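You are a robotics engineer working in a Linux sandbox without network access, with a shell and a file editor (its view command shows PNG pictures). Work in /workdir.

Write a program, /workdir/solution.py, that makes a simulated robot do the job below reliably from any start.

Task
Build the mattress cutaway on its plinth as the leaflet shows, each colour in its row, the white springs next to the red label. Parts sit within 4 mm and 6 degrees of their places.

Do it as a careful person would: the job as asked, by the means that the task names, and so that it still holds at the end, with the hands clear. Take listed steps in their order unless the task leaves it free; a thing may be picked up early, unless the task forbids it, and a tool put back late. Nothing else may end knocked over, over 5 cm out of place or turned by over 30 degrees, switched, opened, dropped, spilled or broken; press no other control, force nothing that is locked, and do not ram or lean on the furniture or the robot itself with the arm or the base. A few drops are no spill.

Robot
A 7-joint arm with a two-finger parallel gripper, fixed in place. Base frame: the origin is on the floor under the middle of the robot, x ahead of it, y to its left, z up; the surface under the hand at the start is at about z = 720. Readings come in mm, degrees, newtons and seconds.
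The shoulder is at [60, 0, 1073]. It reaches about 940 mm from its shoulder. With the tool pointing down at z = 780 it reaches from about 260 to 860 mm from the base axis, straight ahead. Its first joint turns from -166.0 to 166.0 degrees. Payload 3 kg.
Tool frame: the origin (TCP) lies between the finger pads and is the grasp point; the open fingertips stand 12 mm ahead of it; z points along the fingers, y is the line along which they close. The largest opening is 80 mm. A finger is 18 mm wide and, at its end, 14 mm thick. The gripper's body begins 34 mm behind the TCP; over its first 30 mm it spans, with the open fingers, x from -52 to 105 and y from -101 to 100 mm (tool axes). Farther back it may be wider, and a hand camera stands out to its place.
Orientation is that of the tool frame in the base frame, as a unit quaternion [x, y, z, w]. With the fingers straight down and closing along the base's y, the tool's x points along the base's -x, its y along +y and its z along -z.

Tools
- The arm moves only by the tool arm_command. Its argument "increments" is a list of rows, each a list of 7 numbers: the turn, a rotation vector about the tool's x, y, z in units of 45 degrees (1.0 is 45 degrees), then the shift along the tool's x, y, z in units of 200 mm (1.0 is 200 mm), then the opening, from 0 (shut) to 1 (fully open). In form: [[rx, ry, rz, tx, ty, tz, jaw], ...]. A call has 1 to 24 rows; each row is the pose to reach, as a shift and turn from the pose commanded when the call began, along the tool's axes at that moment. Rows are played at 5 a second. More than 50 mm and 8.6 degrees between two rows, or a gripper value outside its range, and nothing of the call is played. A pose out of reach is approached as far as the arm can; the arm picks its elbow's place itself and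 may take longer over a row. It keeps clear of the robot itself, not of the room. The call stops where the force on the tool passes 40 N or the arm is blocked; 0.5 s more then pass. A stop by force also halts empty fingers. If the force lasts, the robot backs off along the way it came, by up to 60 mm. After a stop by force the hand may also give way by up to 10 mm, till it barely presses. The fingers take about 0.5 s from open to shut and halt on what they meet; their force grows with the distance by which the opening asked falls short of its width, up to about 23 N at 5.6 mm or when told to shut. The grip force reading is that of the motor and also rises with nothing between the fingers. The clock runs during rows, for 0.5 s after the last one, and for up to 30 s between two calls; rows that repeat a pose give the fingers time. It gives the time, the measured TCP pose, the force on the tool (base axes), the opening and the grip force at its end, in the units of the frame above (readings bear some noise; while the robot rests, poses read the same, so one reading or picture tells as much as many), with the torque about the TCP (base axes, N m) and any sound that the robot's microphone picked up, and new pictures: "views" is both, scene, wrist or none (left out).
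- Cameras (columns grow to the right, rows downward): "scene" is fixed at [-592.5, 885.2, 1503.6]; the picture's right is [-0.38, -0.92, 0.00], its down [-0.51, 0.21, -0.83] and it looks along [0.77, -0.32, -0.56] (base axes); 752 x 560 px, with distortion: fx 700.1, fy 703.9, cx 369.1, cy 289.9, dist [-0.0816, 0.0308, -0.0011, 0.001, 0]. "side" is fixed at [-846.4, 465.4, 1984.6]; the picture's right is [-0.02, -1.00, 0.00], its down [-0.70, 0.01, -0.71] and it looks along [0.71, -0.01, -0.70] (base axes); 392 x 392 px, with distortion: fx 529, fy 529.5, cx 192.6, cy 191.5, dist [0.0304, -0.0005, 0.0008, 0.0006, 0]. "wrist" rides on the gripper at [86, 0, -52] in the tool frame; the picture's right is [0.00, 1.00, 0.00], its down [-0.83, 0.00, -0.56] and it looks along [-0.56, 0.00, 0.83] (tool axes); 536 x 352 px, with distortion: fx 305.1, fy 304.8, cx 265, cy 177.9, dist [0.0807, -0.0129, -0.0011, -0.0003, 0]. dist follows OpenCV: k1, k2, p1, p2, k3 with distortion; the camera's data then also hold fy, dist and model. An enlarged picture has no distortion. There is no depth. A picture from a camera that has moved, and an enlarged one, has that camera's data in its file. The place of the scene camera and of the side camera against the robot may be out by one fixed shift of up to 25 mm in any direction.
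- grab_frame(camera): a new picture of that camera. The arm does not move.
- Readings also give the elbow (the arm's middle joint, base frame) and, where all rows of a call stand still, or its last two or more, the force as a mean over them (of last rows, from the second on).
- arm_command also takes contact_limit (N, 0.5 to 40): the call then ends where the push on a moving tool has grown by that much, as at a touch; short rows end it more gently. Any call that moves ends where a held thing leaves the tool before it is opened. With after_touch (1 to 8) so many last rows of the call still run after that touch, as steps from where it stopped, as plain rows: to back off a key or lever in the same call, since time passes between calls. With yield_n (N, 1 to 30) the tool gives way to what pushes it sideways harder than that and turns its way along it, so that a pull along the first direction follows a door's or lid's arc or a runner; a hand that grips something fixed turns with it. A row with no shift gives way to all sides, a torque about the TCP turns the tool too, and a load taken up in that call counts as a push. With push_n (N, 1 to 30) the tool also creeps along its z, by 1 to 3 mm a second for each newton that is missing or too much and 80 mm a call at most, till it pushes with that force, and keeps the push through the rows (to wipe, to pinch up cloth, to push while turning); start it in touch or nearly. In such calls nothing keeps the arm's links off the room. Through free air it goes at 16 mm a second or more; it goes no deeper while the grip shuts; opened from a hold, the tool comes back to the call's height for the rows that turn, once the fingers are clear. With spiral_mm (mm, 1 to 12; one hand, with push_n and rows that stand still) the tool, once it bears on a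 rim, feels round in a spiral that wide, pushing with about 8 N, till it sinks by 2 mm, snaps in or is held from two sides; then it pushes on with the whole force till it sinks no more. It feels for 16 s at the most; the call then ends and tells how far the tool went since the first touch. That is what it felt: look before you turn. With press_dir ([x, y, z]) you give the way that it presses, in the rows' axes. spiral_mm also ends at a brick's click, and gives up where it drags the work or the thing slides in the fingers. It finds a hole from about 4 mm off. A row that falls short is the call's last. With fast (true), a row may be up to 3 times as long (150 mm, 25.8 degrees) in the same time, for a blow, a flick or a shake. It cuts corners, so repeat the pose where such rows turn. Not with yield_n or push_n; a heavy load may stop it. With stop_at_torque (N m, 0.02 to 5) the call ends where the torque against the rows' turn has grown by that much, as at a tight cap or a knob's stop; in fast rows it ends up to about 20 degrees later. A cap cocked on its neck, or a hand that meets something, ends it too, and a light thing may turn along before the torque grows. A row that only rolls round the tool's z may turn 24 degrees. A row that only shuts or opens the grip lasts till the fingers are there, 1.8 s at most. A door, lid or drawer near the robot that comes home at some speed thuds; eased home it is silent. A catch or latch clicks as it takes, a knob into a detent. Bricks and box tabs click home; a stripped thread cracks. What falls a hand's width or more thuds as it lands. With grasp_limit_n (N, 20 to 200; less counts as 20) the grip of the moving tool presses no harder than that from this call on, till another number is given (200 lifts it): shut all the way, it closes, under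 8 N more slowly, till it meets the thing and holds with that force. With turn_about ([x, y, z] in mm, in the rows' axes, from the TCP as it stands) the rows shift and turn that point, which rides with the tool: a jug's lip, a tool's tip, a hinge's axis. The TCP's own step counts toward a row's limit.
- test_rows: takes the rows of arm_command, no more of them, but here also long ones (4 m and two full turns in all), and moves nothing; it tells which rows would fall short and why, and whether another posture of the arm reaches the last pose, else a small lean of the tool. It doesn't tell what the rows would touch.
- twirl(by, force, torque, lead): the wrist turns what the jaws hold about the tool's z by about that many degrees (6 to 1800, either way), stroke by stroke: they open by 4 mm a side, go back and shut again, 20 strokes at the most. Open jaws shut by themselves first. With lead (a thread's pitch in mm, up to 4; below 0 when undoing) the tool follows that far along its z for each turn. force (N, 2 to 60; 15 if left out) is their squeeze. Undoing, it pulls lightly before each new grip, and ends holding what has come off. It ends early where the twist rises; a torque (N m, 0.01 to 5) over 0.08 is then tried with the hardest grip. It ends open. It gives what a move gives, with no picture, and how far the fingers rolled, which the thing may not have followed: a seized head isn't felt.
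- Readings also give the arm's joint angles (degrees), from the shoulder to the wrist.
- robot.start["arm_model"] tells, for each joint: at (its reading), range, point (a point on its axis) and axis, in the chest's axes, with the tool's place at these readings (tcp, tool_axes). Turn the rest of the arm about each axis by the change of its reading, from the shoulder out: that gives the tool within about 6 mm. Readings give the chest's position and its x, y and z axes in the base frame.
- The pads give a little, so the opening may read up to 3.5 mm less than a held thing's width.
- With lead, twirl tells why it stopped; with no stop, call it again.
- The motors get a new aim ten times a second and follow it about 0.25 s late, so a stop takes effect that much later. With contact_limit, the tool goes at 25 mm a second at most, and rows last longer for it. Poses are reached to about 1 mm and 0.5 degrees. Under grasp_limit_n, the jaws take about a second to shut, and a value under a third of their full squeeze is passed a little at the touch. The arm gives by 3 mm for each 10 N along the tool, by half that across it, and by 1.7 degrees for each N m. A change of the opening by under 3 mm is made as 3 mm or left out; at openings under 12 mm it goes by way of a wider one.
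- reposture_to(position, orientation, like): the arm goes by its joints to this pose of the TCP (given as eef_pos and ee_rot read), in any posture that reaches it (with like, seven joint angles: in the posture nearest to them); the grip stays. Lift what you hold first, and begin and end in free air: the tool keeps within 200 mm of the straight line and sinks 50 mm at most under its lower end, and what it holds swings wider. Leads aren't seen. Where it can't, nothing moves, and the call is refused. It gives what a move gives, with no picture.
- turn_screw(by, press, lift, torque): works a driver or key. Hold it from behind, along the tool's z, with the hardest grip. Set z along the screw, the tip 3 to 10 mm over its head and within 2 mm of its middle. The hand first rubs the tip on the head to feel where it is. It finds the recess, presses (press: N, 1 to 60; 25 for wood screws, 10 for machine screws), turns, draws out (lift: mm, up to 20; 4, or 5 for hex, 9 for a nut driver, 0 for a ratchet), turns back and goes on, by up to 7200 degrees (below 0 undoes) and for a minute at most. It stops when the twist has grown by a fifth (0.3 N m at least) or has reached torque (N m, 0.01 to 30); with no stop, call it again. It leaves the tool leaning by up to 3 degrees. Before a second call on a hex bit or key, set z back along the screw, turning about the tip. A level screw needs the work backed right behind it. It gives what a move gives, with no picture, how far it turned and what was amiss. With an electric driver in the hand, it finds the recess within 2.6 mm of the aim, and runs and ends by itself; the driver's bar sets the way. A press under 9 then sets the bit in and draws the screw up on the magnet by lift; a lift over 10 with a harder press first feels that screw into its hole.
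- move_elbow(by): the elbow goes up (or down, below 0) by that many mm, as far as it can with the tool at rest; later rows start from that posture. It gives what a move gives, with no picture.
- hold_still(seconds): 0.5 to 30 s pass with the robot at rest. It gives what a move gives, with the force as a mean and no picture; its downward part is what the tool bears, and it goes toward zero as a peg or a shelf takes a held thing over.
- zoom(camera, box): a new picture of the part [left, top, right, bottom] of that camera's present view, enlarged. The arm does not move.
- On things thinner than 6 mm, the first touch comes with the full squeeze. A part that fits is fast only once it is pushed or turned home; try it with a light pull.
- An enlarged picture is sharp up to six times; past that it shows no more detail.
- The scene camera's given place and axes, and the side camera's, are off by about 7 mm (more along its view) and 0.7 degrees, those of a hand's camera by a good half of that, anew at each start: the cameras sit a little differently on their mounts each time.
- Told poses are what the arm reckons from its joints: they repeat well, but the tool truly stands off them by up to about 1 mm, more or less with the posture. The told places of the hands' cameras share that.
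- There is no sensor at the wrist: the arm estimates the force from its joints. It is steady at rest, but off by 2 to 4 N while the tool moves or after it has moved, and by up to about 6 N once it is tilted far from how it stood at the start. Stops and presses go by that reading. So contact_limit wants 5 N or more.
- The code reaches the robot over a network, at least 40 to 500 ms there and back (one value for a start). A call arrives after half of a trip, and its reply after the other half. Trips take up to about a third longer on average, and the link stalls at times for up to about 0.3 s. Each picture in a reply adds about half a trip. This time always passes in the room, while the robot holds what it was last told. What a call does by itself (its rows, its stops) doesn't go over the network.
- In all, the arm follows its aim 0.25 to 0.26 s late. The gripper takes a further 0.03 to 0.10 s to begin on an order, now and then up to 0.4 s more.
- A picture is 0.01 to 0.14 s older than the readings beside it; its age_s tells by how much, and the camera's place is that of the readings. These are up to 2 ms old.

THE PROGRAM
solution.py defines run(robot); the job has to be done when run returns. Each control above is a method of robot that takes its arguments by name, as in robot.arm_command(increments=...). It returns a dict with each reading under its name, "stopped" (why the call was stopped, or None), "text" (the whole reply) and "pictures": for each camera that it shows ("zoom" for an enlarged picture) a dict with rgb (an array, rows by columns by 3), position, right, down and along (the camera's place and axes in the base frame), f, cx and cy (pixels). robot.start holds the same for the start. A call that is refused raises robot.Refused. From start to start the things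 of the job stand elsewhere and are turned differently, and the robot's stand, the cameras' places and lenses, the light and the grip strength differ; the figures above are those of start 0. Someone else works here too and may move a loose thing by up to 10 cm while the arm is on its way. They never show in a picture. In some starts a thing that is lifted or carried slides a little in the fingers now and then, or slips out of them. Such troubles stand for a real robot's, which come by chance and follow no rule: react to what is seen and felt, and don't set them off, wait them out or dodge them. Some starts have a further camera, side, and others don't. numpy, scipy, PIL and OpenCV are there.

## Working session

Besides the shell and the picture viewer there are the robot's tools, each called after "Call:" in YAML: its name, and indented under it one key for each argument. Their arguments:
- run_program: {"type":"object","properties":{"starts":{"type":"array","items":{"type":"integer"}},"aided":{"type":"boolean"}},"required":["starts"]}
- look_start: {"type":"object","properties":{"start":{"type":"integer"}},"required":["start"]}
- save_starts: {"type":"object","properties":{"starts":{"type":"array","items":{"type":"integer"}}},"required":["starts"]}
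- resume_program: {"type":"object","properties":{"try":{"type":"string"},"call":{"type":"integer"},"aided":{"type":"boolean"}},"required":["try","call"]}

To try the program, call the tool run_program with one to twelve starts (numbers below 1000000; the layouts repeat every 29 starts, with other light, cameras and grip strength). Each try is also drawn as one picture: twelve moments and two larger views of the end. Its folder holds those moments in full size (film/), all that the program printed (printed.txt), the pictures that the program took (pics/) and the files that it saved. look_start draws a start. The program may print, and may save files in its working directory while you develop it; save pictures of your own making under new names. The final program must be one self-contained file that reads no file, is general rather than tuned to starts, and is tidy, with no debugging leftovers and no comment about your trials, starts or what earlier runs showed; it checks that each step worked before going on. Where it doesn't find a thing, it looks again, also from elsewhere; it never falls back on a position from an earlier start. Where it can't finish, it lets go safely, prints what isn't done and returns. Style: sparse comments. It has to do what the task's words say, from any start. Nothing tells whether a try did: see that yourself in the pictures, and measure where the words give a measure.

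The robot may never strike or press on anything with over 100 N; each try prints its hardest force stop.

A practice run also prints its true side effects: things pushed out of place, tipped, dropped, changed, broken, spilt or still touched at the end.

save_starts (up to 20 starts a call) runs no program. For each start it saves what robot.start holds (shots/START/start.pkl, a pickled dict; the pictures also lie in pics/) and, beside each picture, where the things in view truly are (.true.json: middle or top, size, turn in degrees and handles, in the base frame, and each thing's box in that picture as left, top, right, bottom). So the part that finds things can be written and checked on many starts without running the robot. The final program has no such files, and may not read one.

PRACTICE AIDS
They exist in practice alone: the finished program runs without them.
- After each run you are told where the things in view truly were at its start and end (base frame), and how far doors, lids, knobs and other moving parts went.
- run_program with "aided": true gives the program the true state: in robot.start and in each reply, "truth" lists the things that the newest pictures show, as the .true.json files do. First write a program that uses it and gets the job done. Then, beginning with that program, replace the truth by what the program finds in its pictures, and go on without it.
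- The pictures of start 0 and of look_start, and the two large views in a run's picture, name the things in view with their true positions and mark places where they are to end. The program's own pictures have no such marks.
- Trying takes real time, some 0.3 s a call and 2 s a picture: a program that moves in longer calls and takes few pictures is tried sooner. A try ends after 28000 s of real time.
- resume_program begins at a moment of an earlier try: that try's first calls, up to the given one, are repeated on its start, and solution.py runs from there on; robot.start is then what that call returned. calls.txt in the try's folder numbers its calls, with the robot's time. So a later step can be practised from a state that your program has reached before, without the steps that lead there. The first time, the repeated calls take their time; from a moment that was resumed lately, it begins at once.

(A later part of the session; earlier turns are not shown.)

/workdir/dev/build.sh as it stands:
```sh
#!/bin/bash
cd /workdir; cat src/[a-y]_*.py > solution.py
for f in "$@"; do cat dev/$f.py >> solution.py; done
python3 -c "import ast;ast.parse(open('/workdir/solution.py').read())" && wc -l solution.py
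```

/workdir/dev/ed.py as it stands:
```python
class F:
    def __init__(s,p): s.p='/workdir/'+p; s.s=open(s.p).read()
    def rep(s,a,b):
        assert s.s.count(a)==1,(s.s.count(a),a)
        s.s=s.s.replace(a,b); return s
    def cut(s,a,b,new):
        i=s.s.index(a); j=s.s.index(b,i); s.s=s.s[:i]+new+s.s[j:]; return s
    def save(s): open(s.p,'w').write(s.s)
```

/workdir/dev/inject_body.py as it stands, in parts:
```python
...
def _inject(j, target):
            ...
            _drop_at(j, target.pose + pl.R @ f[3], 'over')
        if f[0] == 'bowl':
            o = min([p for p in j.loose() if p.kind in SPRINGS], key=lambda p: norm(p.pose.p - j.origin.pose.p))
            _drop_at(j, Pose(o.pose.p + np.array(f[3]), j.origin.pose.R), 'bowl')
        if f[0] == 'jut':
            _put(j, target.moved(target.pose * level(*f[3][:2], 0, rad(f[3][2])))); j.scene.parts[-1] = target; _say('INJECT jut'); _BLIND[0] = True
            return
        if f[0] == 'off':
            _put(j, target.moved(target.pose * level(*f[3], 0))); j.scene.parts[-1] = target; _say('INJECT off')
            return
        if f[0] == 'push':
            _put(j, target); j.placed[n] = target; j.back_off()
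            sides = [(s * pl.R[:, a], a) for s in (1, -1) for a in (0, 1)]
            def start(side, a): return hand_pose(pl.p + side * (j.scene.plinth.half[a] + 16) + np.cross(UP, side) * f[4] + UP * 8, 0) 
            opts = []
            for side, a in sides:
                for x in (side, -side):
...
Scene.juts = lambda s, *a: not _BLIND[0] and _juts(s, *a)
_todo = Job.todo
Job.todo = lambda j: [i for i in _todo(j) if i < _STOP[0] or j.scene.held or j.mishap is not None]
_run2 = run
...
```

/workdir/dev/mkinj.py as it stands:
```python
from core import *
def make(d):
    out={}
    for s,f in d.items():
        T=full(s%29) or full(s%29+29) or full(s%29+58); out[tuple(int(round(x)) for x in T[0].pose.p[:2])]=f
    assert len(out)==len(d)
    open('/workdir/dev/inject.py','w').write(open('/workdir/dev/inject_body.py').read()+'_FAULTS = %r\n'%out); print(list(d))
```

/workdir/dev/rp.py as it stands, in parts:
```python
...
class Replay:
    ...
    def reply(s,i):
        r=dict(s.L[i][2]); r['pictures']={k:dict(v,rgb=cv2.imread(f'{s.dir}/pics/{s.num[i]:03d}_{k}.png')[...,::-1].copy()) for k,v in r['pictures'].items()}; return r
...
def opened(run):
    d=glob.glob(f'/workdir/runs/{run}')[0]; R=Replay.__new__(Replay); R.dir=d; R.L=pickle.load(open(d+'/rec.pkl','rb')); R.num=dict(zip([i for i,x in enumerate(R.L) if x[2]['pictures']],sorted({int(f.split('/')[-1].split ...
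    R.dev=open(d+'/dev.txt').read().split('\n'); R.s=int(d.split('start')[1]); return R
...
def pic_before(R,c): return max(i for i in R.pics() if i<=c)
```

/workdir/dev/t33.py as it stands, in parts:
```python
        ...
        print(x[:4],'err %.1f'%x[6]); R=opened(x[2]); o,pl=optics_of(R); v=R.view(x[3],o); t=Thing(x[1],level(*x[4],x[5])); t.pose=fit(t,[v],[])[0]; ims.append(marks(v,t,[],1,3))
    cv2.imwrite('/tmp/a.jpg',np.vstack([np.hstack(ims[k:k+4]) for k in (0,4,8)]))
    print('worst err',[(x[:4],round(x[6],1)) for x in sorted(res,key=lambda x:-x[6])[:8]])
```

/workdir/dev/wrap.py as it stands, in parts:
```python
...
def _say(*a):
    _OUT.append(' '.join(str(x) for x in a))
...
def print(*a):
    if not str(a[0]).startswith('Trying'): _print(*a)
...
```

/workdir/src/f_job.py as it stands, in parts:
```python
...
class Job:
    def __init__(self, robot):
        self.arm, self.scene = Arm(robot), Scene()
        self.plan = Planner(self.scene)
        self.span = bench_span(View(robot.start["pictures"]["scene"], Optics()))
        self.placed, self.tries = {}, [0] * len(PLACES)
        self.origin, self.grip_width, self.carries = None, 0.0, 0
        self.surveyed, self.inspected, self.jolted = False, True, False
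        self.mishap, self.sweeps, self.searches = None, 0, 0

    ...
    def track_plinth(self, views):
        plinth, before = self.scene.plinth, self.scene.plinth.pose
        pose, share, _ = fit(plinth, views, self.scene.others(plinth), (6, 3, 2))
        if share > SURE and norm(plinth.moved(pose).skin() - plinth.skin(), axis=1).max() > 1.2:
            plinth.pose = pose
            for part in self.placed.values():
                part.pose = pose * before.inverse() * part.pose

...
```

```bash
cd /workdir; sed -i 's/axis=1).max() > 1.2:/axis=1).max() > 2.0:/' src/f_job.py; grep -n "max() > 2.0" src/f_job.py; cd dev; cat > t35.py <<'EOF'
from rp import *
R=opened('023_start217'); ims=[]
for c in (82,164,240,352):
    i=pic_before(R,c); ims.append(R.reply(i)['pictures']['wrist']['rgb'][...,::-1])
cv2.imwrite('/tmp/a.jpg',cv2.resize(np.vstack([np.hstack(ims[:2]),np.hstack(ims[2:])]),None,fx=1.4,fy=1.4,interpolation=cv2.INTER_CUBIC))
print([t for t in R.L[pic_before(R,164)][2]['truth'] if 'spring' in t['name'] and t['tilt']>90])
EOF
python3 t35.py; sed -n 5,24p ../runs/023_start217/dev.txt | cut -c1-120
```

```text
152:        if share > SURE and norm(plinth.moved(pose).skin() - plinth.skin(), axis=1).max() > 2.0:
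[{'name': 'pocket spring', 'centre': [429.0, 375.0, 784.0], 'size': [47.0, 47.0, 85.0], 'yaw': 167.0, 'tilt': 180, 'foot_top_z': [742.0, 827.0]}]
pick c54 t134 rail err [1.  0.9 0. ] y0.0 t0 w 11.2 30.5 st [-16.  20.  -5.] str 672 el 1145
  put c62 rail  inhand [1. 1. 0.] t0 gap [0.6] tip [-0.  0.]
    insp c66 1 seen [-0.3  0.1] TRUE [ 0.5 -0.1  0. ] y0.0 t0 
pick c71 t175 green err [-1.1 -1.1  0. ] y0.0 t0 w 45.5 30.7 st [46. -0. -0.] str 476 el 1306
  STOP call 72 stopped in row 24: the held thing left the tool; the commanded pose is now the measured one
  SOUND call 72 ['heard: thud']
  TROUBLE c72 stopped in row 24: the held thing left the tool; the commanded pose is now the measured one 
  SEARCH c82 lacks [] new [('green', array([409., 412., 775.]), 87, '[-1.  -0.7 -0.4] y0.0 t92')]
pick c87 t214 green err [-0.   0.7 -0.3] y0.0 t92 w 46.2 30.6 st [-95.  16.  21.] str 421 el 1303
  put c95 green aside inhand [-1.  0. -1.] t0 gap [0.6] tip [54. 19.]
    insp c99 1 seen [-0.8 -0.8] TRUE [ 0.5 -0.1  0. ] y0.0 t0 
pick c106 t265 green err [-1.  -0.6  0. ] y0.0 t0 w 45.5 31.3 st [48. -0. -0.] str 626 el 1201
  put c111 green  inhand [-0. -0. -1.] t1 gap [-0.2] tip [0. 0.]
    insp c115 2 seen [ 0.5 -0.6] TRUE [ 1.  -0.4  0. ] y0.0 t0 
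pick c120 t302 green err [-0.5 -0.9  0. ] y0.0 t0 w 45.5 30.8 st [31.  0.  0.] str 655 el 1166
  put c127 green  inhand [ 0.  0. -0.] t1 gap [-0.1] tip [0. 0.]
    insp c131 3 seen [-0.9 -0.8] TRUE [ 0.2 -0.3  0. ] y0.0 t0 
pick c138 t342 green err [0.2 0.7 0.1] y0.0 t90 w 45.2 30.9 st [110.  17. -47.] str 339 el 1311
  put c147 green aside inhand [ 1. -0.  1.] t180 gap [0.8] tip [-0.  0.]
pick c156 t385 green err [-0.5 -1.   0. ] y0.0 t180 w 45.2 31.2 st [41.  0. -0.] str 326 el 1360
```

View /tmp/a.jpg

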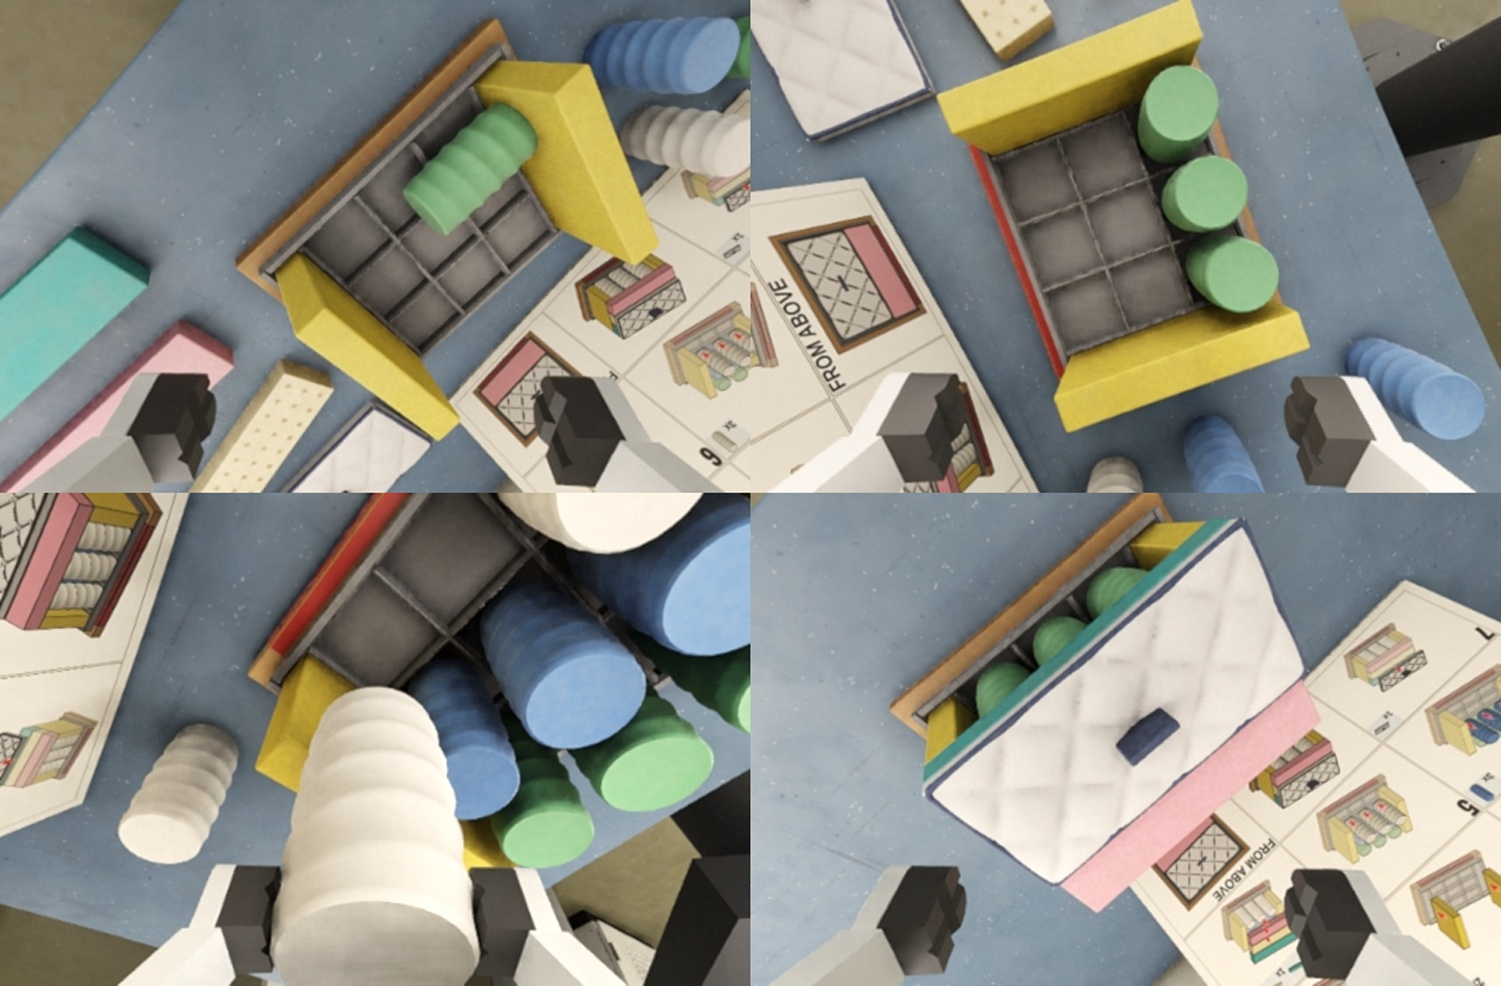

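```bash
cd /workdir/dev; python3 -c "
import mkinj
mkinj.make({244:('off',9,2,(3.2,3.2)),245:('off',5,3,(0,-4.6)),246:('off',6,2,(-4.6,0)),247:('off',10,1,(0,-4.6)),248:('jut',11,9,(0,7,0)),249:('jut',11,9,(8,0,0)),250:('off',8,3,(-1,4.4))})"; ./build.sh wrap inject
```

```text
[244, 245, 246, 247, 248, 249, 250]
1603 solution.py
```

Call:
run_program:
  starts: [244,245,246,247,248,249,250]
  aided: true

```text
start 244: the program ran to its end; ended at 489 s after 208 calls; force stops 0; side effects: none; picture: runs/024_start244/film.png
truly, at the start (base frame, mm): sample plinth middle [402.0, 415.0, 736.0], turned 41.0 degrees; pocket spring middle [160.0, 624.0, 762.0], turned 148.0 degrees; pocket spring middle [6.0, 599.0, 762.0], turned -113.0 degrees; pocket spring middle [318.0, 631.0, 762.0], turned -155.0 degrees; pocket spring middle [151.0, 419.0, 762.0], turned 76.0 degrees; pocket spring middle [191.0, 694.0, 762.0], turned -144.0 degrees; pocket spring middle [238.0, 582.0, 762.0], turned -47.0 degrees; pocket spring middle [231.0, 761.0, 762.0], turned -92.0 degrees; pocket spring middle [207.0, 508.0, 762.0], turned 92.0 degrees; pocket spring middle [55.0, 523.0, 762.0], turned 112.0 degrees; foam edge rail middle [643.0, 63.0, 762.0], turned -39.0 degrees; foam edge rail middle [797.0, 209.0, 762.0], turned 140.0 degrees; foam strip middle [535.0, 173.0, 731.0], turned -42.0 degrees; foam strip middle [591.0, 225.0, 731.0], turned -45.0 degrees; foam strip middle [464.0, 118.0, 731.0], turned -43.0 degrees; quilted top panel middle [668.0, 302.0, 738.0], turned -45.0 degrees
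truly, at the end (base frame, mm): sample plinth middle [402.0, 415.0, 736.0], turned 41.0 degrees; pocket spring middle [479.0, 413.0, 784.0], turned 107.0 degrees; pocket spring middle [396.0, 338.0, 784.0], turned -70.0 degrees; pocket spring middle [438.0, 375.0, 784.0], turned 168.0 degrees; pocket spring middle [444.0, 451.0, 784.0], turned 34.0 degrees; pocket spring middle [404.0, 416.0, 784.0], turned 174.0 degrees; pocket spring middle [364.0, 379.0, 784.0], turned -165.0 degrees; pocket spring middle [368.0, 457.0, 784.0], turned -135.0 degrees; pocket spring middle [409.0, 492.0, 784.0], turned 28.0 degrees; pocket spring middle [327.0, 420.0, 784.0], turned 40.0 degrees; foam edge rail middle [330.0, 352.0, 784.0], turned 41.0 degrees; foam edge rail middle [475.0, 478.0, 784.0], turned -139.0 degrees; foam strip middle [535.0, 173.0, 731.0], turned -42.0 degrees; foam strip middle [591.0, 225.0, 731.0], turned -45.0 degrees; foam strip middle [464.0, 118.0, 731.0], turned -43.0 degrees; quilted top panel middle [668.0, 302.0, 738.0], turned -45.0 degrees
The cutaway is built.
calls 209 robot s 489 cpu 39

start 245: the program ran to its end; ended at 421 s after 172 calls; force stops 0; side effects: none; picture: runs/024_start245/film.png
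truly, at the start (base frame, mm): sample plinth middle [422.0, 319.0, 736.0], turned 33.0 degrees; pocket spring middle [162.0, 489.0, 762.0], turned 125.0 degrees; pocket spring middle [36.0, 505.0, 762.0], turned 95.0 degrees; pocket spring middle [345.0, 508.0, 762.0], turned 55.0 degrees; pocket spring middle [192.0, 376.0, 762.0], turned 179.0 degrees; pocket spring middle [268.0, 711.0, 762.0], turned 64.0 degrees; pocket spring middle [268.0, 434.0, 762.0], turned -133.0 degrees; pocket spring middle [270.0, 575.0, 762.0], turned 43.0 degrees; pocket spring middle [115.0, 434.0, 762.0], turned 37.0 degrees; pocket spring middle [138.0, 590.0, 762.0], turned 74.0 degrees; foam edge rail middle [813.0, 25.0, 762.0], turned -40.0 degrees; foam edge rail middle [746.0, 55.0, 762.0], turned -52.0 degrees; foam strip middle [569.0, 61.0, 731.0], turned -45.0 degrees; foam strip middle [626.0, 162.0, 731.0], turned -38.0 degrees; foam strip middle [525.0, 4.0, 731.0], turned -46.0 degrees; quilted top panel middle [769.0, 270.0, 738.0], turned 66.0 degrees
truly, at the end (base frame, mm): sample plinth middle [422.0, 319.0, 736.0], turned 33.0 degrees; pocket spring middle [162.0, 489.0, 762.0], turned 125.0 degrees; pocket spring middle [36.0, 505.0, 762.0], turned 95.0 degrees; pocket spring middle [345.0, 508.0, 762.0], turned 55.0 degrees; pocket spring middle [379.0, 287.0, 784.0], turned 63.0 degrees; pocket spring middle [466.0, 348.0, 784.0], turned -6.0 degrees; pocket spring middle [423.0, 319.0, 784.0], turned 139.0 degrees; pocket spring middle [346.0, 336.0, 784.0], turned -20.0 degrees; pocket spring middle [392.0, 365.0, 784.0], turned 19.0 degrees; pocket spring middle [437.0, 395.0, 784.0], turned -12.0 degrees; foam edge rail middle [342.0, 267.0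, 784.0], turned 33.0 degrees; foam edge rail middle [502.0, 372.0, 784.0], turned 33.0 degrees; foam strip middle [569.0, 61.0, 731.0], turned -45.0 degrees; foam strip middle [626.0, 162.0, 731.0], turned -38.0 degrees; foam strip middle [525.0, 4.0, 731.0], turned -46.0 degrees; quilted top panel middle [769.0, 270.0, 738.0], turned 66.0 degrees
The cutaway is built.
calls 173 robot s 420 cpu 34

start 246: the program ran to its end; ended at 422 s after 158 calls; force stops 0; side effects: none; picture: runs/024_start246/film.png
truly, at the start (base frame, mm): sample plinth middle [469.0, 409.0, 736.0], turned 130.0 degrees; pocket spring middle [244.0, 653.0, 762.0], turned -25.0 degrees; pocket spring middle [46.0, 602.0, 762.0], turned 148.0 degrees; pocket spring middle [402.0, 620.0, 762.0], turned 62.0 degrees; pocket spring middle [238.0, 449.0, 762.0], turned -118.0 degrees; pocket spring middle [289.0, 787.0, 762.0], turned 24.0 degrees; pocket spring middle [340.0, 559.0, 762.0], turned 99.0 degrees; pocket spring middle [335.0, 686.0, 762.0], turned -11.0 degrees; pocket spring middle [205.0, 539.0, 762.0], turned 52.0 degrees; pocket spring middle [172.0, 701.0, 762.0], turned -116.0 degrees; foam edge rail middle [716.0, 54.0, 762.0], turned -44.0 degrees; foam edge rail middle [862.0, 135.0, 762.0], turned 84.0 degrees; foam strip middle [610.0, 145.0, 731.0], turned -49.0 degrees; foam strip middle [679.0, 239.0, 731.0], turned -36.0 degrees; foam strip middle [530.0, 100.0, 731.0], turned -49.0 degrees; quilted top panel middle [761.0, 323.0, 738.0], turned -47.0 degrees
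truly, at the end (base frame, mm): sample plinth middle [469.0, 409.0, 736.0], turned 130.0 degrees; pocket spring middle [244.0, 653.0, 762.0], turned -25.0 degrees; pocket spring middle [46.0, 602.0, 762.0], turned 148.0 degrees; pocket spring middle [402.0, 620.0, 762.0], turned 62.0 degrees; pocket spring middle [504.0, 368.0, 784.0], turned -139.0 degrees; pocket spring middle [468.0, 409.0, 784.0], turned 53.0 degrees; pocket spring middle [435.0, 451.0, 784.0], turned 160.0 degrees; pocket spring middle [429.0, 375.0, 784.0], turned 2.0 degrees; pocket spring middle [464.0, 333.0, 784.0], turned 50.0 degrees; pocket spring middle [393.0, 415.0, 784.0], turned -129.0 degrees; foam edge rail middle [532.0, 337.0, 784.0], turned -49.0 degrees; foam edge rail middle [407.0, 483.0, 784.0], turned 130.0 degrees; foam strip middle [610.0, 145.0, 731.0], turned -49.0 degrees; foam strip middle [679.0, 239.0, 731.0], turned -36.0 degrees; foam strip middle [530.0, 100.0, 731.0], turned -49.0 degrees; quilted top panel middle [761.0, 323.0, 738.0], turned -47.0 degrees
The cutaway is built.
calls 159 robot s 420 cpu 30

start 247: the program ran to its end; ended at 494 s after 211 calls; force stops 0; side effects: none; picture: runs/024_start247/film.png
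truly, at the start (base frame, mm): sample plinth middle [397.0, 408.0, 736.0], turned -52.0 degrees; pocket spring middle [236.0, 642.0, 762.0], turned 25.0 degrees; pocket spring middle [17.0, 628.0, 762.0], turned 11.0 degrees; pocket spring middle [344.0, 615.0, 762.0], turned 10.0 degrees; pocket spring middle [166.0, 495.0, 762.0], turned 91.0 degrees; pocket spring middle [313.0, 696.0, 762.0], turned -133.0 degrees; pocket spring middle [264.0, 551.0, 762.0], turned 108.0 degrees; pocket spring middle [177.0, 754.0, 762.0], turned 23.0 degrees; pocket spring middle [111.0, 560.0, 762.0], turned 69.0 degrees; pocket spring middle [88.0, 699.0, 762.0], turned 105.0 degrees; foam edge rail middle [673.0, 63.0, 762.0], turned -53.0 degrees; foam edge rail middle [871.0, 188.0, 762.0], turned 56.0 degrees; foam strip middle [562.0, 205.0, 731.0], turned -44.0 degrees; foam strip middle [660.0, 260.0, 731.0], turned -55.0 degrees; foam strip middle [516.0, 134.0, 731.0], turned -43.0 degrees; quilted top panel middle [746.0, 374.0, 738.0], turned -49.0 degrees
truly, at the end (base frame, mm): sample plinth middle [397.0, 408.0, 736.0], turned -52.0 degrees; pocket spring middle [320.0, 417.0, 784.0], turned -7.0 degrees; pocket spring middle [387.0, 333.0, 784.0], turned 40.0 degrees; pocket spring middle [352.0, 373.0, 784.0], turned 39.0 degrees; pocket spring middle [363.0, 450.0, 784.0], turned 57.0 degrees; pocket spring middle [430.0, 367.0, 784.0], turned 114.0 degrees; pocket spring middle [397.0, 408.0, 784.0], turned 85.0 degrees; pocket spring middle [472.0, 399.0, 784.0], turned 8.0 degrees; pocket spring middle [439.0, 442.0, 784.0], turned 42.0 degrees; pocket spring middle [405.0, 484.0, 784.0], turned 91.0 degrees; foam edge rail middle [337.0, 484.0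, 784.0], turned -51.0 degrees; foam edge rail middle [455.0, 333.0, 784.0], turned -52.0 degrees; foam strip middle [562.0, 205.0, 731.0], turned -44.0 degrees; foam strip middle [660.0, 260.0, 731.0], turned -55.0 degrees; foam strip middle [516.0, 134.0, 731.0], turned -43.0 degrees; quilted top panel middle [746.0, 374.0, 738.0], turned -49.0 degrees
The cutaway is built.
calls 212 robot s 493 cpu 40

start 248: the program ran to its end; ended at 1007 s after 369 calls; force stops 0; side effects: none; picture: runs/024_start248/film.png
truly, at the start (base frame, mm): sample plinth middle [417.0, 414.0, 736.0], turned -47.0 degrees; pocket spring middle [224.0, 633.0, 762.0], turned -58.0 degrees; pocket spring middle [49.0, 650.0, 762.0], turned -130.0 degrees; pocket spring middle [375.0, 614.0, 762.0], turned 45.0 degrees; pocket spring middle [194.0, 477.0, 762.0], turned -50.0 degrees; pocket spring middle [262.0, 849.0, 762.0], turned 63.0 degrees; pocket spring middle [263.0, 561.0, 762.0], turned -17.0 degrees; pocket spring middle [282.0, 695.0, 762.0], turned -63.0 degrees; pocket spring middle [114.0, 531.0, 762.0], turned 93.0 degrees; pocket spring middle [140.0, 735.0, 762.0], turned -142.0 degrees; foam edge rail middle [658.0, 73.0, 762.0], turned -45.0 degrees; foam edge rail middle [745.0, 68.0, 762.0], turned -65.0 degrees; foam strip middle [580.0, 208.0, 731.0], turned -40.0 degrees; foam strip middle [685.0, 300.0, 731.0], turned -35.0 degrees; foam strip middle [506.0, 143.0, 731.0], turned -51.0 degrees; quilted top panel middle [783.0, 430.0, 738.0], turned 117.0 degrees
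truly, at the end (base frame, mm): sample plinth middle [417.0, 414.0, 736.0], turned -47.0 degrees; pocket spring middle [341.0, 417.0, 784.0], turned -85.0 degrees; pocket spring middle [414.0, 338.0, 784.0], turned -88.0 degrees; pocket spring middle [378.0, 377.0, 784.0], turned 6.0 degrees; foam edge rail middle [484.0, 344.0, 784.0], turned -47.0 degrees; foam edge rail middle [352.0, 484.0, 784.0], turned -47.0 degrees; foam strip middle [378.0, 377.0, 838.0], turned -47.0 degrees; foam strip middle [417.0, 414.0, 838.0], turned -47.0 degrees; foam strip middle [456.0, 451.0, 838.0], turned -47.0 degrees; quilted top panel middle [437.0, 433.0, 867.0], turned 133.0 degrees; mattress cutaway leaflet middle [534.0, 697.0, 853.0], turned -39.0 degrees
The cutaway is built.
calls 370 robot s 1005 cpu 50

start 249: the program ran to its end; ended at 993 s after 397 calls; force stops 0; side effects: none; picture: runs/024_start249/film.png
truly, at the start (base frame, mm): sample plinth middle [492.0, 388.0, 736.0], turned 170.0 degrees; pocket spring middle [250.0, 572.0, 762.0], turned -19.0 degrees; pocket spring middle [124.0, 579.0, 762.0], turned 20.0 degrees; pocket spring middle [364.0, 567.0, 762.0], turned 126.0 degrees; pocket spring middle [277.0, 307.0, 762.0], turned 0.0 degrees; pocket spring middle [363.0, 741.0, 762.0], turned 54.0 degrees; pocket spring middle [247.0, 447.0, 762.0], turned -24.0 degrees; pocket spring middle [311.0, 684.0, 762.0], turned 100.0 degrees; pocket spring middle [197.0, 510.0, 762.0], turned 88.0 degrees; pocket spring middle [187.0, 634.0, 762.0], turned 171.0 degrees; foam edge rail middle [776.0, -29.0, 762.0], turned -123.0 degrees; foam edge rail middle [916.0, 172.0, 762.0], turned 164.0 degrees; foam strip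 middle [643.0, 123.0, 731.0], turned -45.0 degrees; foam strip middle [712.0, 183.0, 731.0], turned -48.0 degrees; foam strip middle [592.0, 74.0, 731.0], turned -46.0 degrees; quilted top panel middle [788.0, 287.0, 738.0], turned -44.0 degrees
truly, at the end (base frame, mm): sample plinth middle [492.0, 388.0, 736.0], turned 170.0 degrees; pocket spring middle [483.0, 334.0, 784.0], turned 134.0 degrees; pocket spring middle [536.0, 326.0, 784.0], turned -22.0 degrees; pocket spring middle [430.0, 343.0, 784.0], turned -146.0 degrees; foam edge rail middle [586.0, 373.0, 785.0], turned -10.0 degrees; foam edge rail middle [397.0, 404.0, 784.0], turned 170.0 degrees; foam strip middle [500.0, 442.0, 838.0], turned -10.0 degrees; foam strip middle [490.0, 389.0, 838.0], turned -10.0 degrees; foam strip middle [482.0, 335.0, 838.0], turned -10.0 degrees; quilted top panel middle [487.0, 361.0, 868.0], turned -10.0 degrees; mattress cutaway leaflet middle [643.0, 615.0, 853.0], turned -45.0 degrees
The cutaway is built.
calls 398 robot s 992 cpu 51

start 250: the program ran to its end; ended at 667 s after 277 calls; force stops 0; side effects: none; picture: runs/024_start250/film.png
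truly, at the start (base frame, mm): sample plinth middle [342.0, 542.0, 736.0], turned -71.0 degrees; pocket spring middle [110.0, 717.0, 762.0], turned 155.0 degrees; pocket spring middle [-27.0, 692.0, 762.0], turned 52.0 degrees; pocket spring middle [230.0, 717.0, 762.0], turned 90.0 degrees; pocket spring middle [99.0, 587.0, 762.0], turned 165.0 degrees; pocket spring middle [233.0, 841.0, 762.0], turned 126.0 degrees; pocket spring middle [167.0, 645.0, 762.0], turned -53.0 degrees; pocket spring middle [162.0, 793.0, 762.0], turned 19.0 degrees; pocket spring middle [22.0, 626.0, 762.0], turned 19.0 degrees; pocket spring middle [18.0, 752.0, 762.0], turned -135.0 degrees; foam edge rail middle [687.0, 168.0, 762.0], turned -166.0 degrees; foam edge rail middle [830.0, 331.0, 762.0], turned 164.0 degrees; foam strip middle [493.0, 282.0, 731.0], turned -41.0 degrees; foam strip middle [559.0, 349.0, 731.0], turned -41.0 degrees; foam strip middle [445.0, 203.0, 731.0], turned -37.0 degrees; quilted top panel middle [713.0, 447.0, 738.0], turned 29.0 degrees
truly, at the end (base frame, mm): sample plinth middle [342.0, 542.0, 736.0], turned -71.0 degrees; pocket spring middle [307.0, 474.0, 784.0], turned 164.0 degrees; pocket spring middle [276.0, 576.0, 784.0], turned -17.0 degrees; pocket spring middle [291.0, 525.0, 784.0], turned 166.0 degrees; pocket spring middle [324.0, 592.0, 784.0], turned 102.0 degrees; pocket spring middle [341.0, 542.0, 784.0], turned 159.0 degrees; pocket spring middle [360.0, 493.0, 784.0], turned -28.0 degrees; pocket spring middle [392.0, 561.0, 784.0], turned 62.0 degrees; pocket spring middle [375.0, 610.0, 784.0], turned 13.0 degrees; pocket spring middle [410.0, 510.0, 784.0], turned -142.0 degrees; foam edge rail middle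 [310.0, 633.0, 784.0], turned -71.0 degrees; foam edge rail middle [373.0, 452.0, 784.0], turned 109.0 degrees; foam strip middle [493.0, 282.0, 731.0], turned -41.0 degrees; foam strip middle [559.0, 349.0, 731.0], turned -41.0 degrees; foam strip middle [445.0, 203.0, 731.0], turned -37.0 degrees; quilted top panel middle [713.0, 447.0, 738.0], turned 29.0 degrees
The cutaway is built.
calls 278 robot s 665 cpu 41
```

```bash
cd /workdir; for s in 244 245 246 247 248 249 250; do echo == $s; grep -A${N:-9} "INJECT" runs/024_start$s/dev.txt | grep -v "plinth c" | cut -c1-130; done; for s in 248 249; do echo == $s; tail -22 runs/024_start$s/dev.txt | grep -v "plinth c"| cut -c1-130; done
```

```text
== 244
INJECT off
    insp c184 9 seen [2.1 2.7] TRUE [2.8 2.  0. ] y0.0 t0 
pick c189 t450 white err [-0.8  0.9  0. ] y0.0 t0 w 45.2 41.2 st [50.  0.  0.] str 596 el 1237
  put c194 white  inhand [-0.  0. -0.] t0 gap [-0.1] tip [0. 0.]
    insp c204 10 seen [0.8 0.2] TRUE [0.9 0.2 0. ] y0.0 t0 
== 245
INJECT off
    insp c139 5 seen [ 0.4 -2.9] TRUE [ 0.5 -3.4  0. ] y0.0 t0 
pick c145 t359 blue err [ 0.2 -1.3  0. ] y0.0 t0 w 45.2 43.9 st [62.  0.  0.] str 656 el 1177
  put c150 blue  inhand [ 0. -0. -0.] t0 gap [-0.1] tip [-5.  0.]
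    insp c154 6 seen [-1.1  0.1] TRUE [-1.3  0.4  0. ] y0.0 t0 
pick c159 t394 blue err [ 0.6 -0.1  0. ] y0.0 t0 w 44.9 43.8 st [17. -0.  0.] str 400 el 1336
  put c164 blue  inhand [-1. -0. -0.] t0 gap [0.4] tip [0. 0.]
    insp c168 7 seen [ 0.4 -0.1] TRUE [ 0.8 -0.6  0. ] y0.0 t0 
== 246
INJECT off
    insp c139 6 seen [-3.2 -0.4] TRUE [-2.8 -1.2  0. ] y0.0 t0 
pick c145 t391 blue err [0.5 0.6 0. ] y0.0 t0 w 45.4 43.5 st [16. 19.  6.] str 676 el 1128
  put c150 blue  inhand [-1.  0.  1.] t1 gap [0.5] tip [8. 0.]
    insp c154 7 seen [0.6 1.9] TRUE [0.6 0.8 0. ] y0.0 t0 
== 247
INJECT off
    insp c207 10 seen [-0.5 -2.5] TRUE [-0.2 -3.   0. ] y0.0 t0 
== 248
INJECT jut
    insp c238 11 seen [0. 0.] TRUE [-0.   7.6  0. ] y0.0 t0 
pick c246 t682 cream err [ 0.7 -0.4  0. ] y-0.4 t0 w 41.2 3.5 st [120.   0.  -0.] str 618 el 1192
  put c251 cream  inhand [-1.  1.  2.] t0 gap [-0.1] tip [ -0. -16.]
    insp c261 12 seen [ 0.3 -0.1] TRUE [ 0. -0.  0.] y0.0 t0 
pick c267 t736 pink err [ 0.3 -0.1  0. ] y0.3 t0 w 40.7 2.6 st [118.   0.   0.] str 487 el 1262
  put c271 pink  inhand [-1. -0.  1.] t0 gap [-0.2] tip [ -0. -18.]
== 249
INJECT jut
    insp c259 11 seen [0. 0.] TRUE [8.7 0.3 0. ] y0.0 t0 
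pick c267 t685 cream err [ 0.4 -0.7  0. ] y-0.1 t0 w 40.5 2.3 st [116.   0.   0.] str 601 el 1207
  put c272 cream  inhand [-0. -0.  1.] t0 gap [-0.1] tip [  0. -16.]
    insp c282 12 seen [0.5 0.1] TRUE [1.  0.2 0. ] y0.0 t0 
  STOP call 288 stopped in row 1: the held thing left the tool; the commanded pose is now the measured one
pick c289 t738 pink err [0.3 0.2 0. ] y0.3 t0 w 38.2 2.9 st [123.   0.   0.] str 522 el 1249
  put c297 pink  inhand [-1.  0.  1.] t0 gap [-1.3] tip [  0. -18.]
== 250
INJECT off
    insp c237 8 seen [1.  3.4] TRUE [0.4 2.7 0. ] y0.0 t0 
pick c242 t583 white err [ 1.1 -0.4  0. ] y0.0 t0 w 45.4 24.6 st [50. -0. -0.] str 635 el 1200
  put c247 white  inhand [ 1. -1. -0.] t-1 gap [-0.6] tip [-1. -1.]
    insp c251 9 seen [-1.  -0.5] TRUE [-1.1 -1.2  0. ] y0.0 t0 
pick c256 t620 white err [ 1.2 -0.3  0. ] y0.0 t0 w 45.4 24.6 st [-4.  0. -0.] str 652 el 1184
  put c262 white  inhand [-0.  0. -1.] t1 gap [-0.0] tip [0. 0.]
    insp c273 10 seen [ 0.2 -0. ] TRUE [-0.5  0.2  0. ] y0.0 t0 
== 248
  put c251 cream  inhand [-1.  1.  2.] t0 gap [-0.1] tip [ -0. -16.]
    insp c261 12 seen [ 0.3 -0.1] TRUE [ 0. -0.  0.] y0.0 t0 
pick c267 t736 pink err [ 0.3 -0.1  0. ] y0.3 t0 w 40.7 2.6 st [118.   0.   0.] str 487 el 1262
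  put c271 pink  inhand [-1. -0.  1.] t0 gap [-0.2] tip [ -0. -18.]
    insp c281 13 seen [0.6 0.6] TRUE [0.5 0.2 0. ] y0.0 t0 
pick c290 t804 panel err [ 0.5 -0.2  0. ] y-0.2 t0 w 34.0 28.2 st [-3. 20. -1.] str 705 el 1069
  put c295 panel  inhand [ 0. -0. -1.] t0 gap [0.1] tip [ 0. -0.]
    insp c306 14 seen - TRUE [-0.3  0.6  0. ] y0.0 t0 UNPLACED [14]
pick c312 t865 panel err [-0.5  0.1  0. ] y-0.1 t0 w 6.0 27.5 st [84. -0. -0.] str 486 el 1340
  put c318 panel aside inhand [-0.  0.  0.] t0 gap [0.3] tip [0. 0.]
    NUDGE c333 11 (array([-0.2,  7.1]), np.float64(-0.0), '[-0.   7.6  0. ] y0.0 t0') True
    insp c333 13 seen [-0.   1.2] TRUE [0.5 0.2 0. ] y0.0 t0 
    insp c342 13 seen [0.1 1.5] TRUE [0.5 0.2 0. ] y0.0 t0 
pick c348 t962 panel err [ 0.  -0.3  0. ] y0.1 t0 w 6.0 27.6 st [33.  0.  0.] str 612 el 1202
  put c355 panel  inhand [-1. -0. -0.] t0 gap [-0.5] tip [0. 0.]
    insp c365 14 seen [ 0.7 -0.3] TRUE [-0.3  0.6  0. ] y0.0 t0 
== 249
    insp c282 12 seen [0.5 0.1] TRUE [1.  0.2 0. ] y0.0 t0 
  STOP call 288 stopped in row 1: the held thing left the tool; the commanded pose is now the measured one
pick c289 t738 pink err [0.3 0.2 0. ] y0.3 t0 w 38.2 2.9 st [123.   0.   0.] str 522 el 1249
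  put c297 pink  inhand [-1.  0.  1.] t0 gap [-1.3] tip [  0. -18.]
    insp c307 13 seen [0.1 0.9] TRUE [ 1.5 -0.6  0. ] y0.0 t0 
pick c313 t793 panel err [ 0.6 -0.1  0. ] y0.5 t0 w 6.1 33.8 st [114.   4.  -9.] str 692 el 1100
  put c320 panel  inhand [-0. -0.  0.] t0 gap [-0.2] tip [ 0. -0.]
    insp c330 14 seen - TRUE [ 0.4 -0.5  0. ] y0.0 t0 UNPLACED [14]
pick c338 t853 panel err [ 0.4 -0.4  0. ] y-0.1 t0 w 6.1 33.8 st [130.   0.  -0.] str 471 el 1346
  put c345 panel aside inhand [-0.  0.  0.] t0 gap [-0.2] tip [0. 0.]
    NUDGE c361 11 (array([ 8.7, -0.4]), np.float64(0.2), '[ 8.9 -0.7  0. ] y0.0 t0') True
    insp c361 13 seen [-0.3  0.2] TRUE [ 1.5 -0.6  0. ] y0.0 t0 
    insp c369 13 seen [0.9 0.9] TRUE [ 1.5 -0.6  0. ] y0.0 t0 
pick c375 t948 panel err [0.3 0.7 0. ] y-0.1 t0 w 6.1 34.0 st [15. -0. -0.] str 543 el 1252
  put c383 panel  inhand [ 1. -1.  0.] t0 gap [0.0] tip [0. 0.]
    insp c393 14 seen [-0.5  0.5] TRUE [0.2 0.5 0. ] y0.0 t0 
```

```bash
cd /workdir/dev; python3 - <<'EOF'
from ed import F
i=F('dev/inject_body.py')
i.rep("_say('INJECT off')","_say('INJECT off'); _OFF[0] = n")
i.rep("_todo = Job.todo\n","_OFF, _sits = [None], Job.sits\nJob.sits = lambda j, i, a: _sits(j, i, 1.5 if i == _OFF[0] and j.tries[i] == 1 and a < 3.9 else a)\n_todo = Job.todo\n")
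i.save()
import mkinj
mkinj.make({251:('off',9,2,(3.2,3.2)),252:('off',5,2,(-3.2,3.2)),253:('off',6,2,(3.2,-3.2)),254:('off',8,2,(-3.2,-3.2)),255:('off',7,1,(3.2,3.2)),256:('off',5,2,(3.2,3.2))})
EOF
./build.sh wrap inject
```

```text
[251, 252, 253, 254, 255, 256]
1605 solution.py
```

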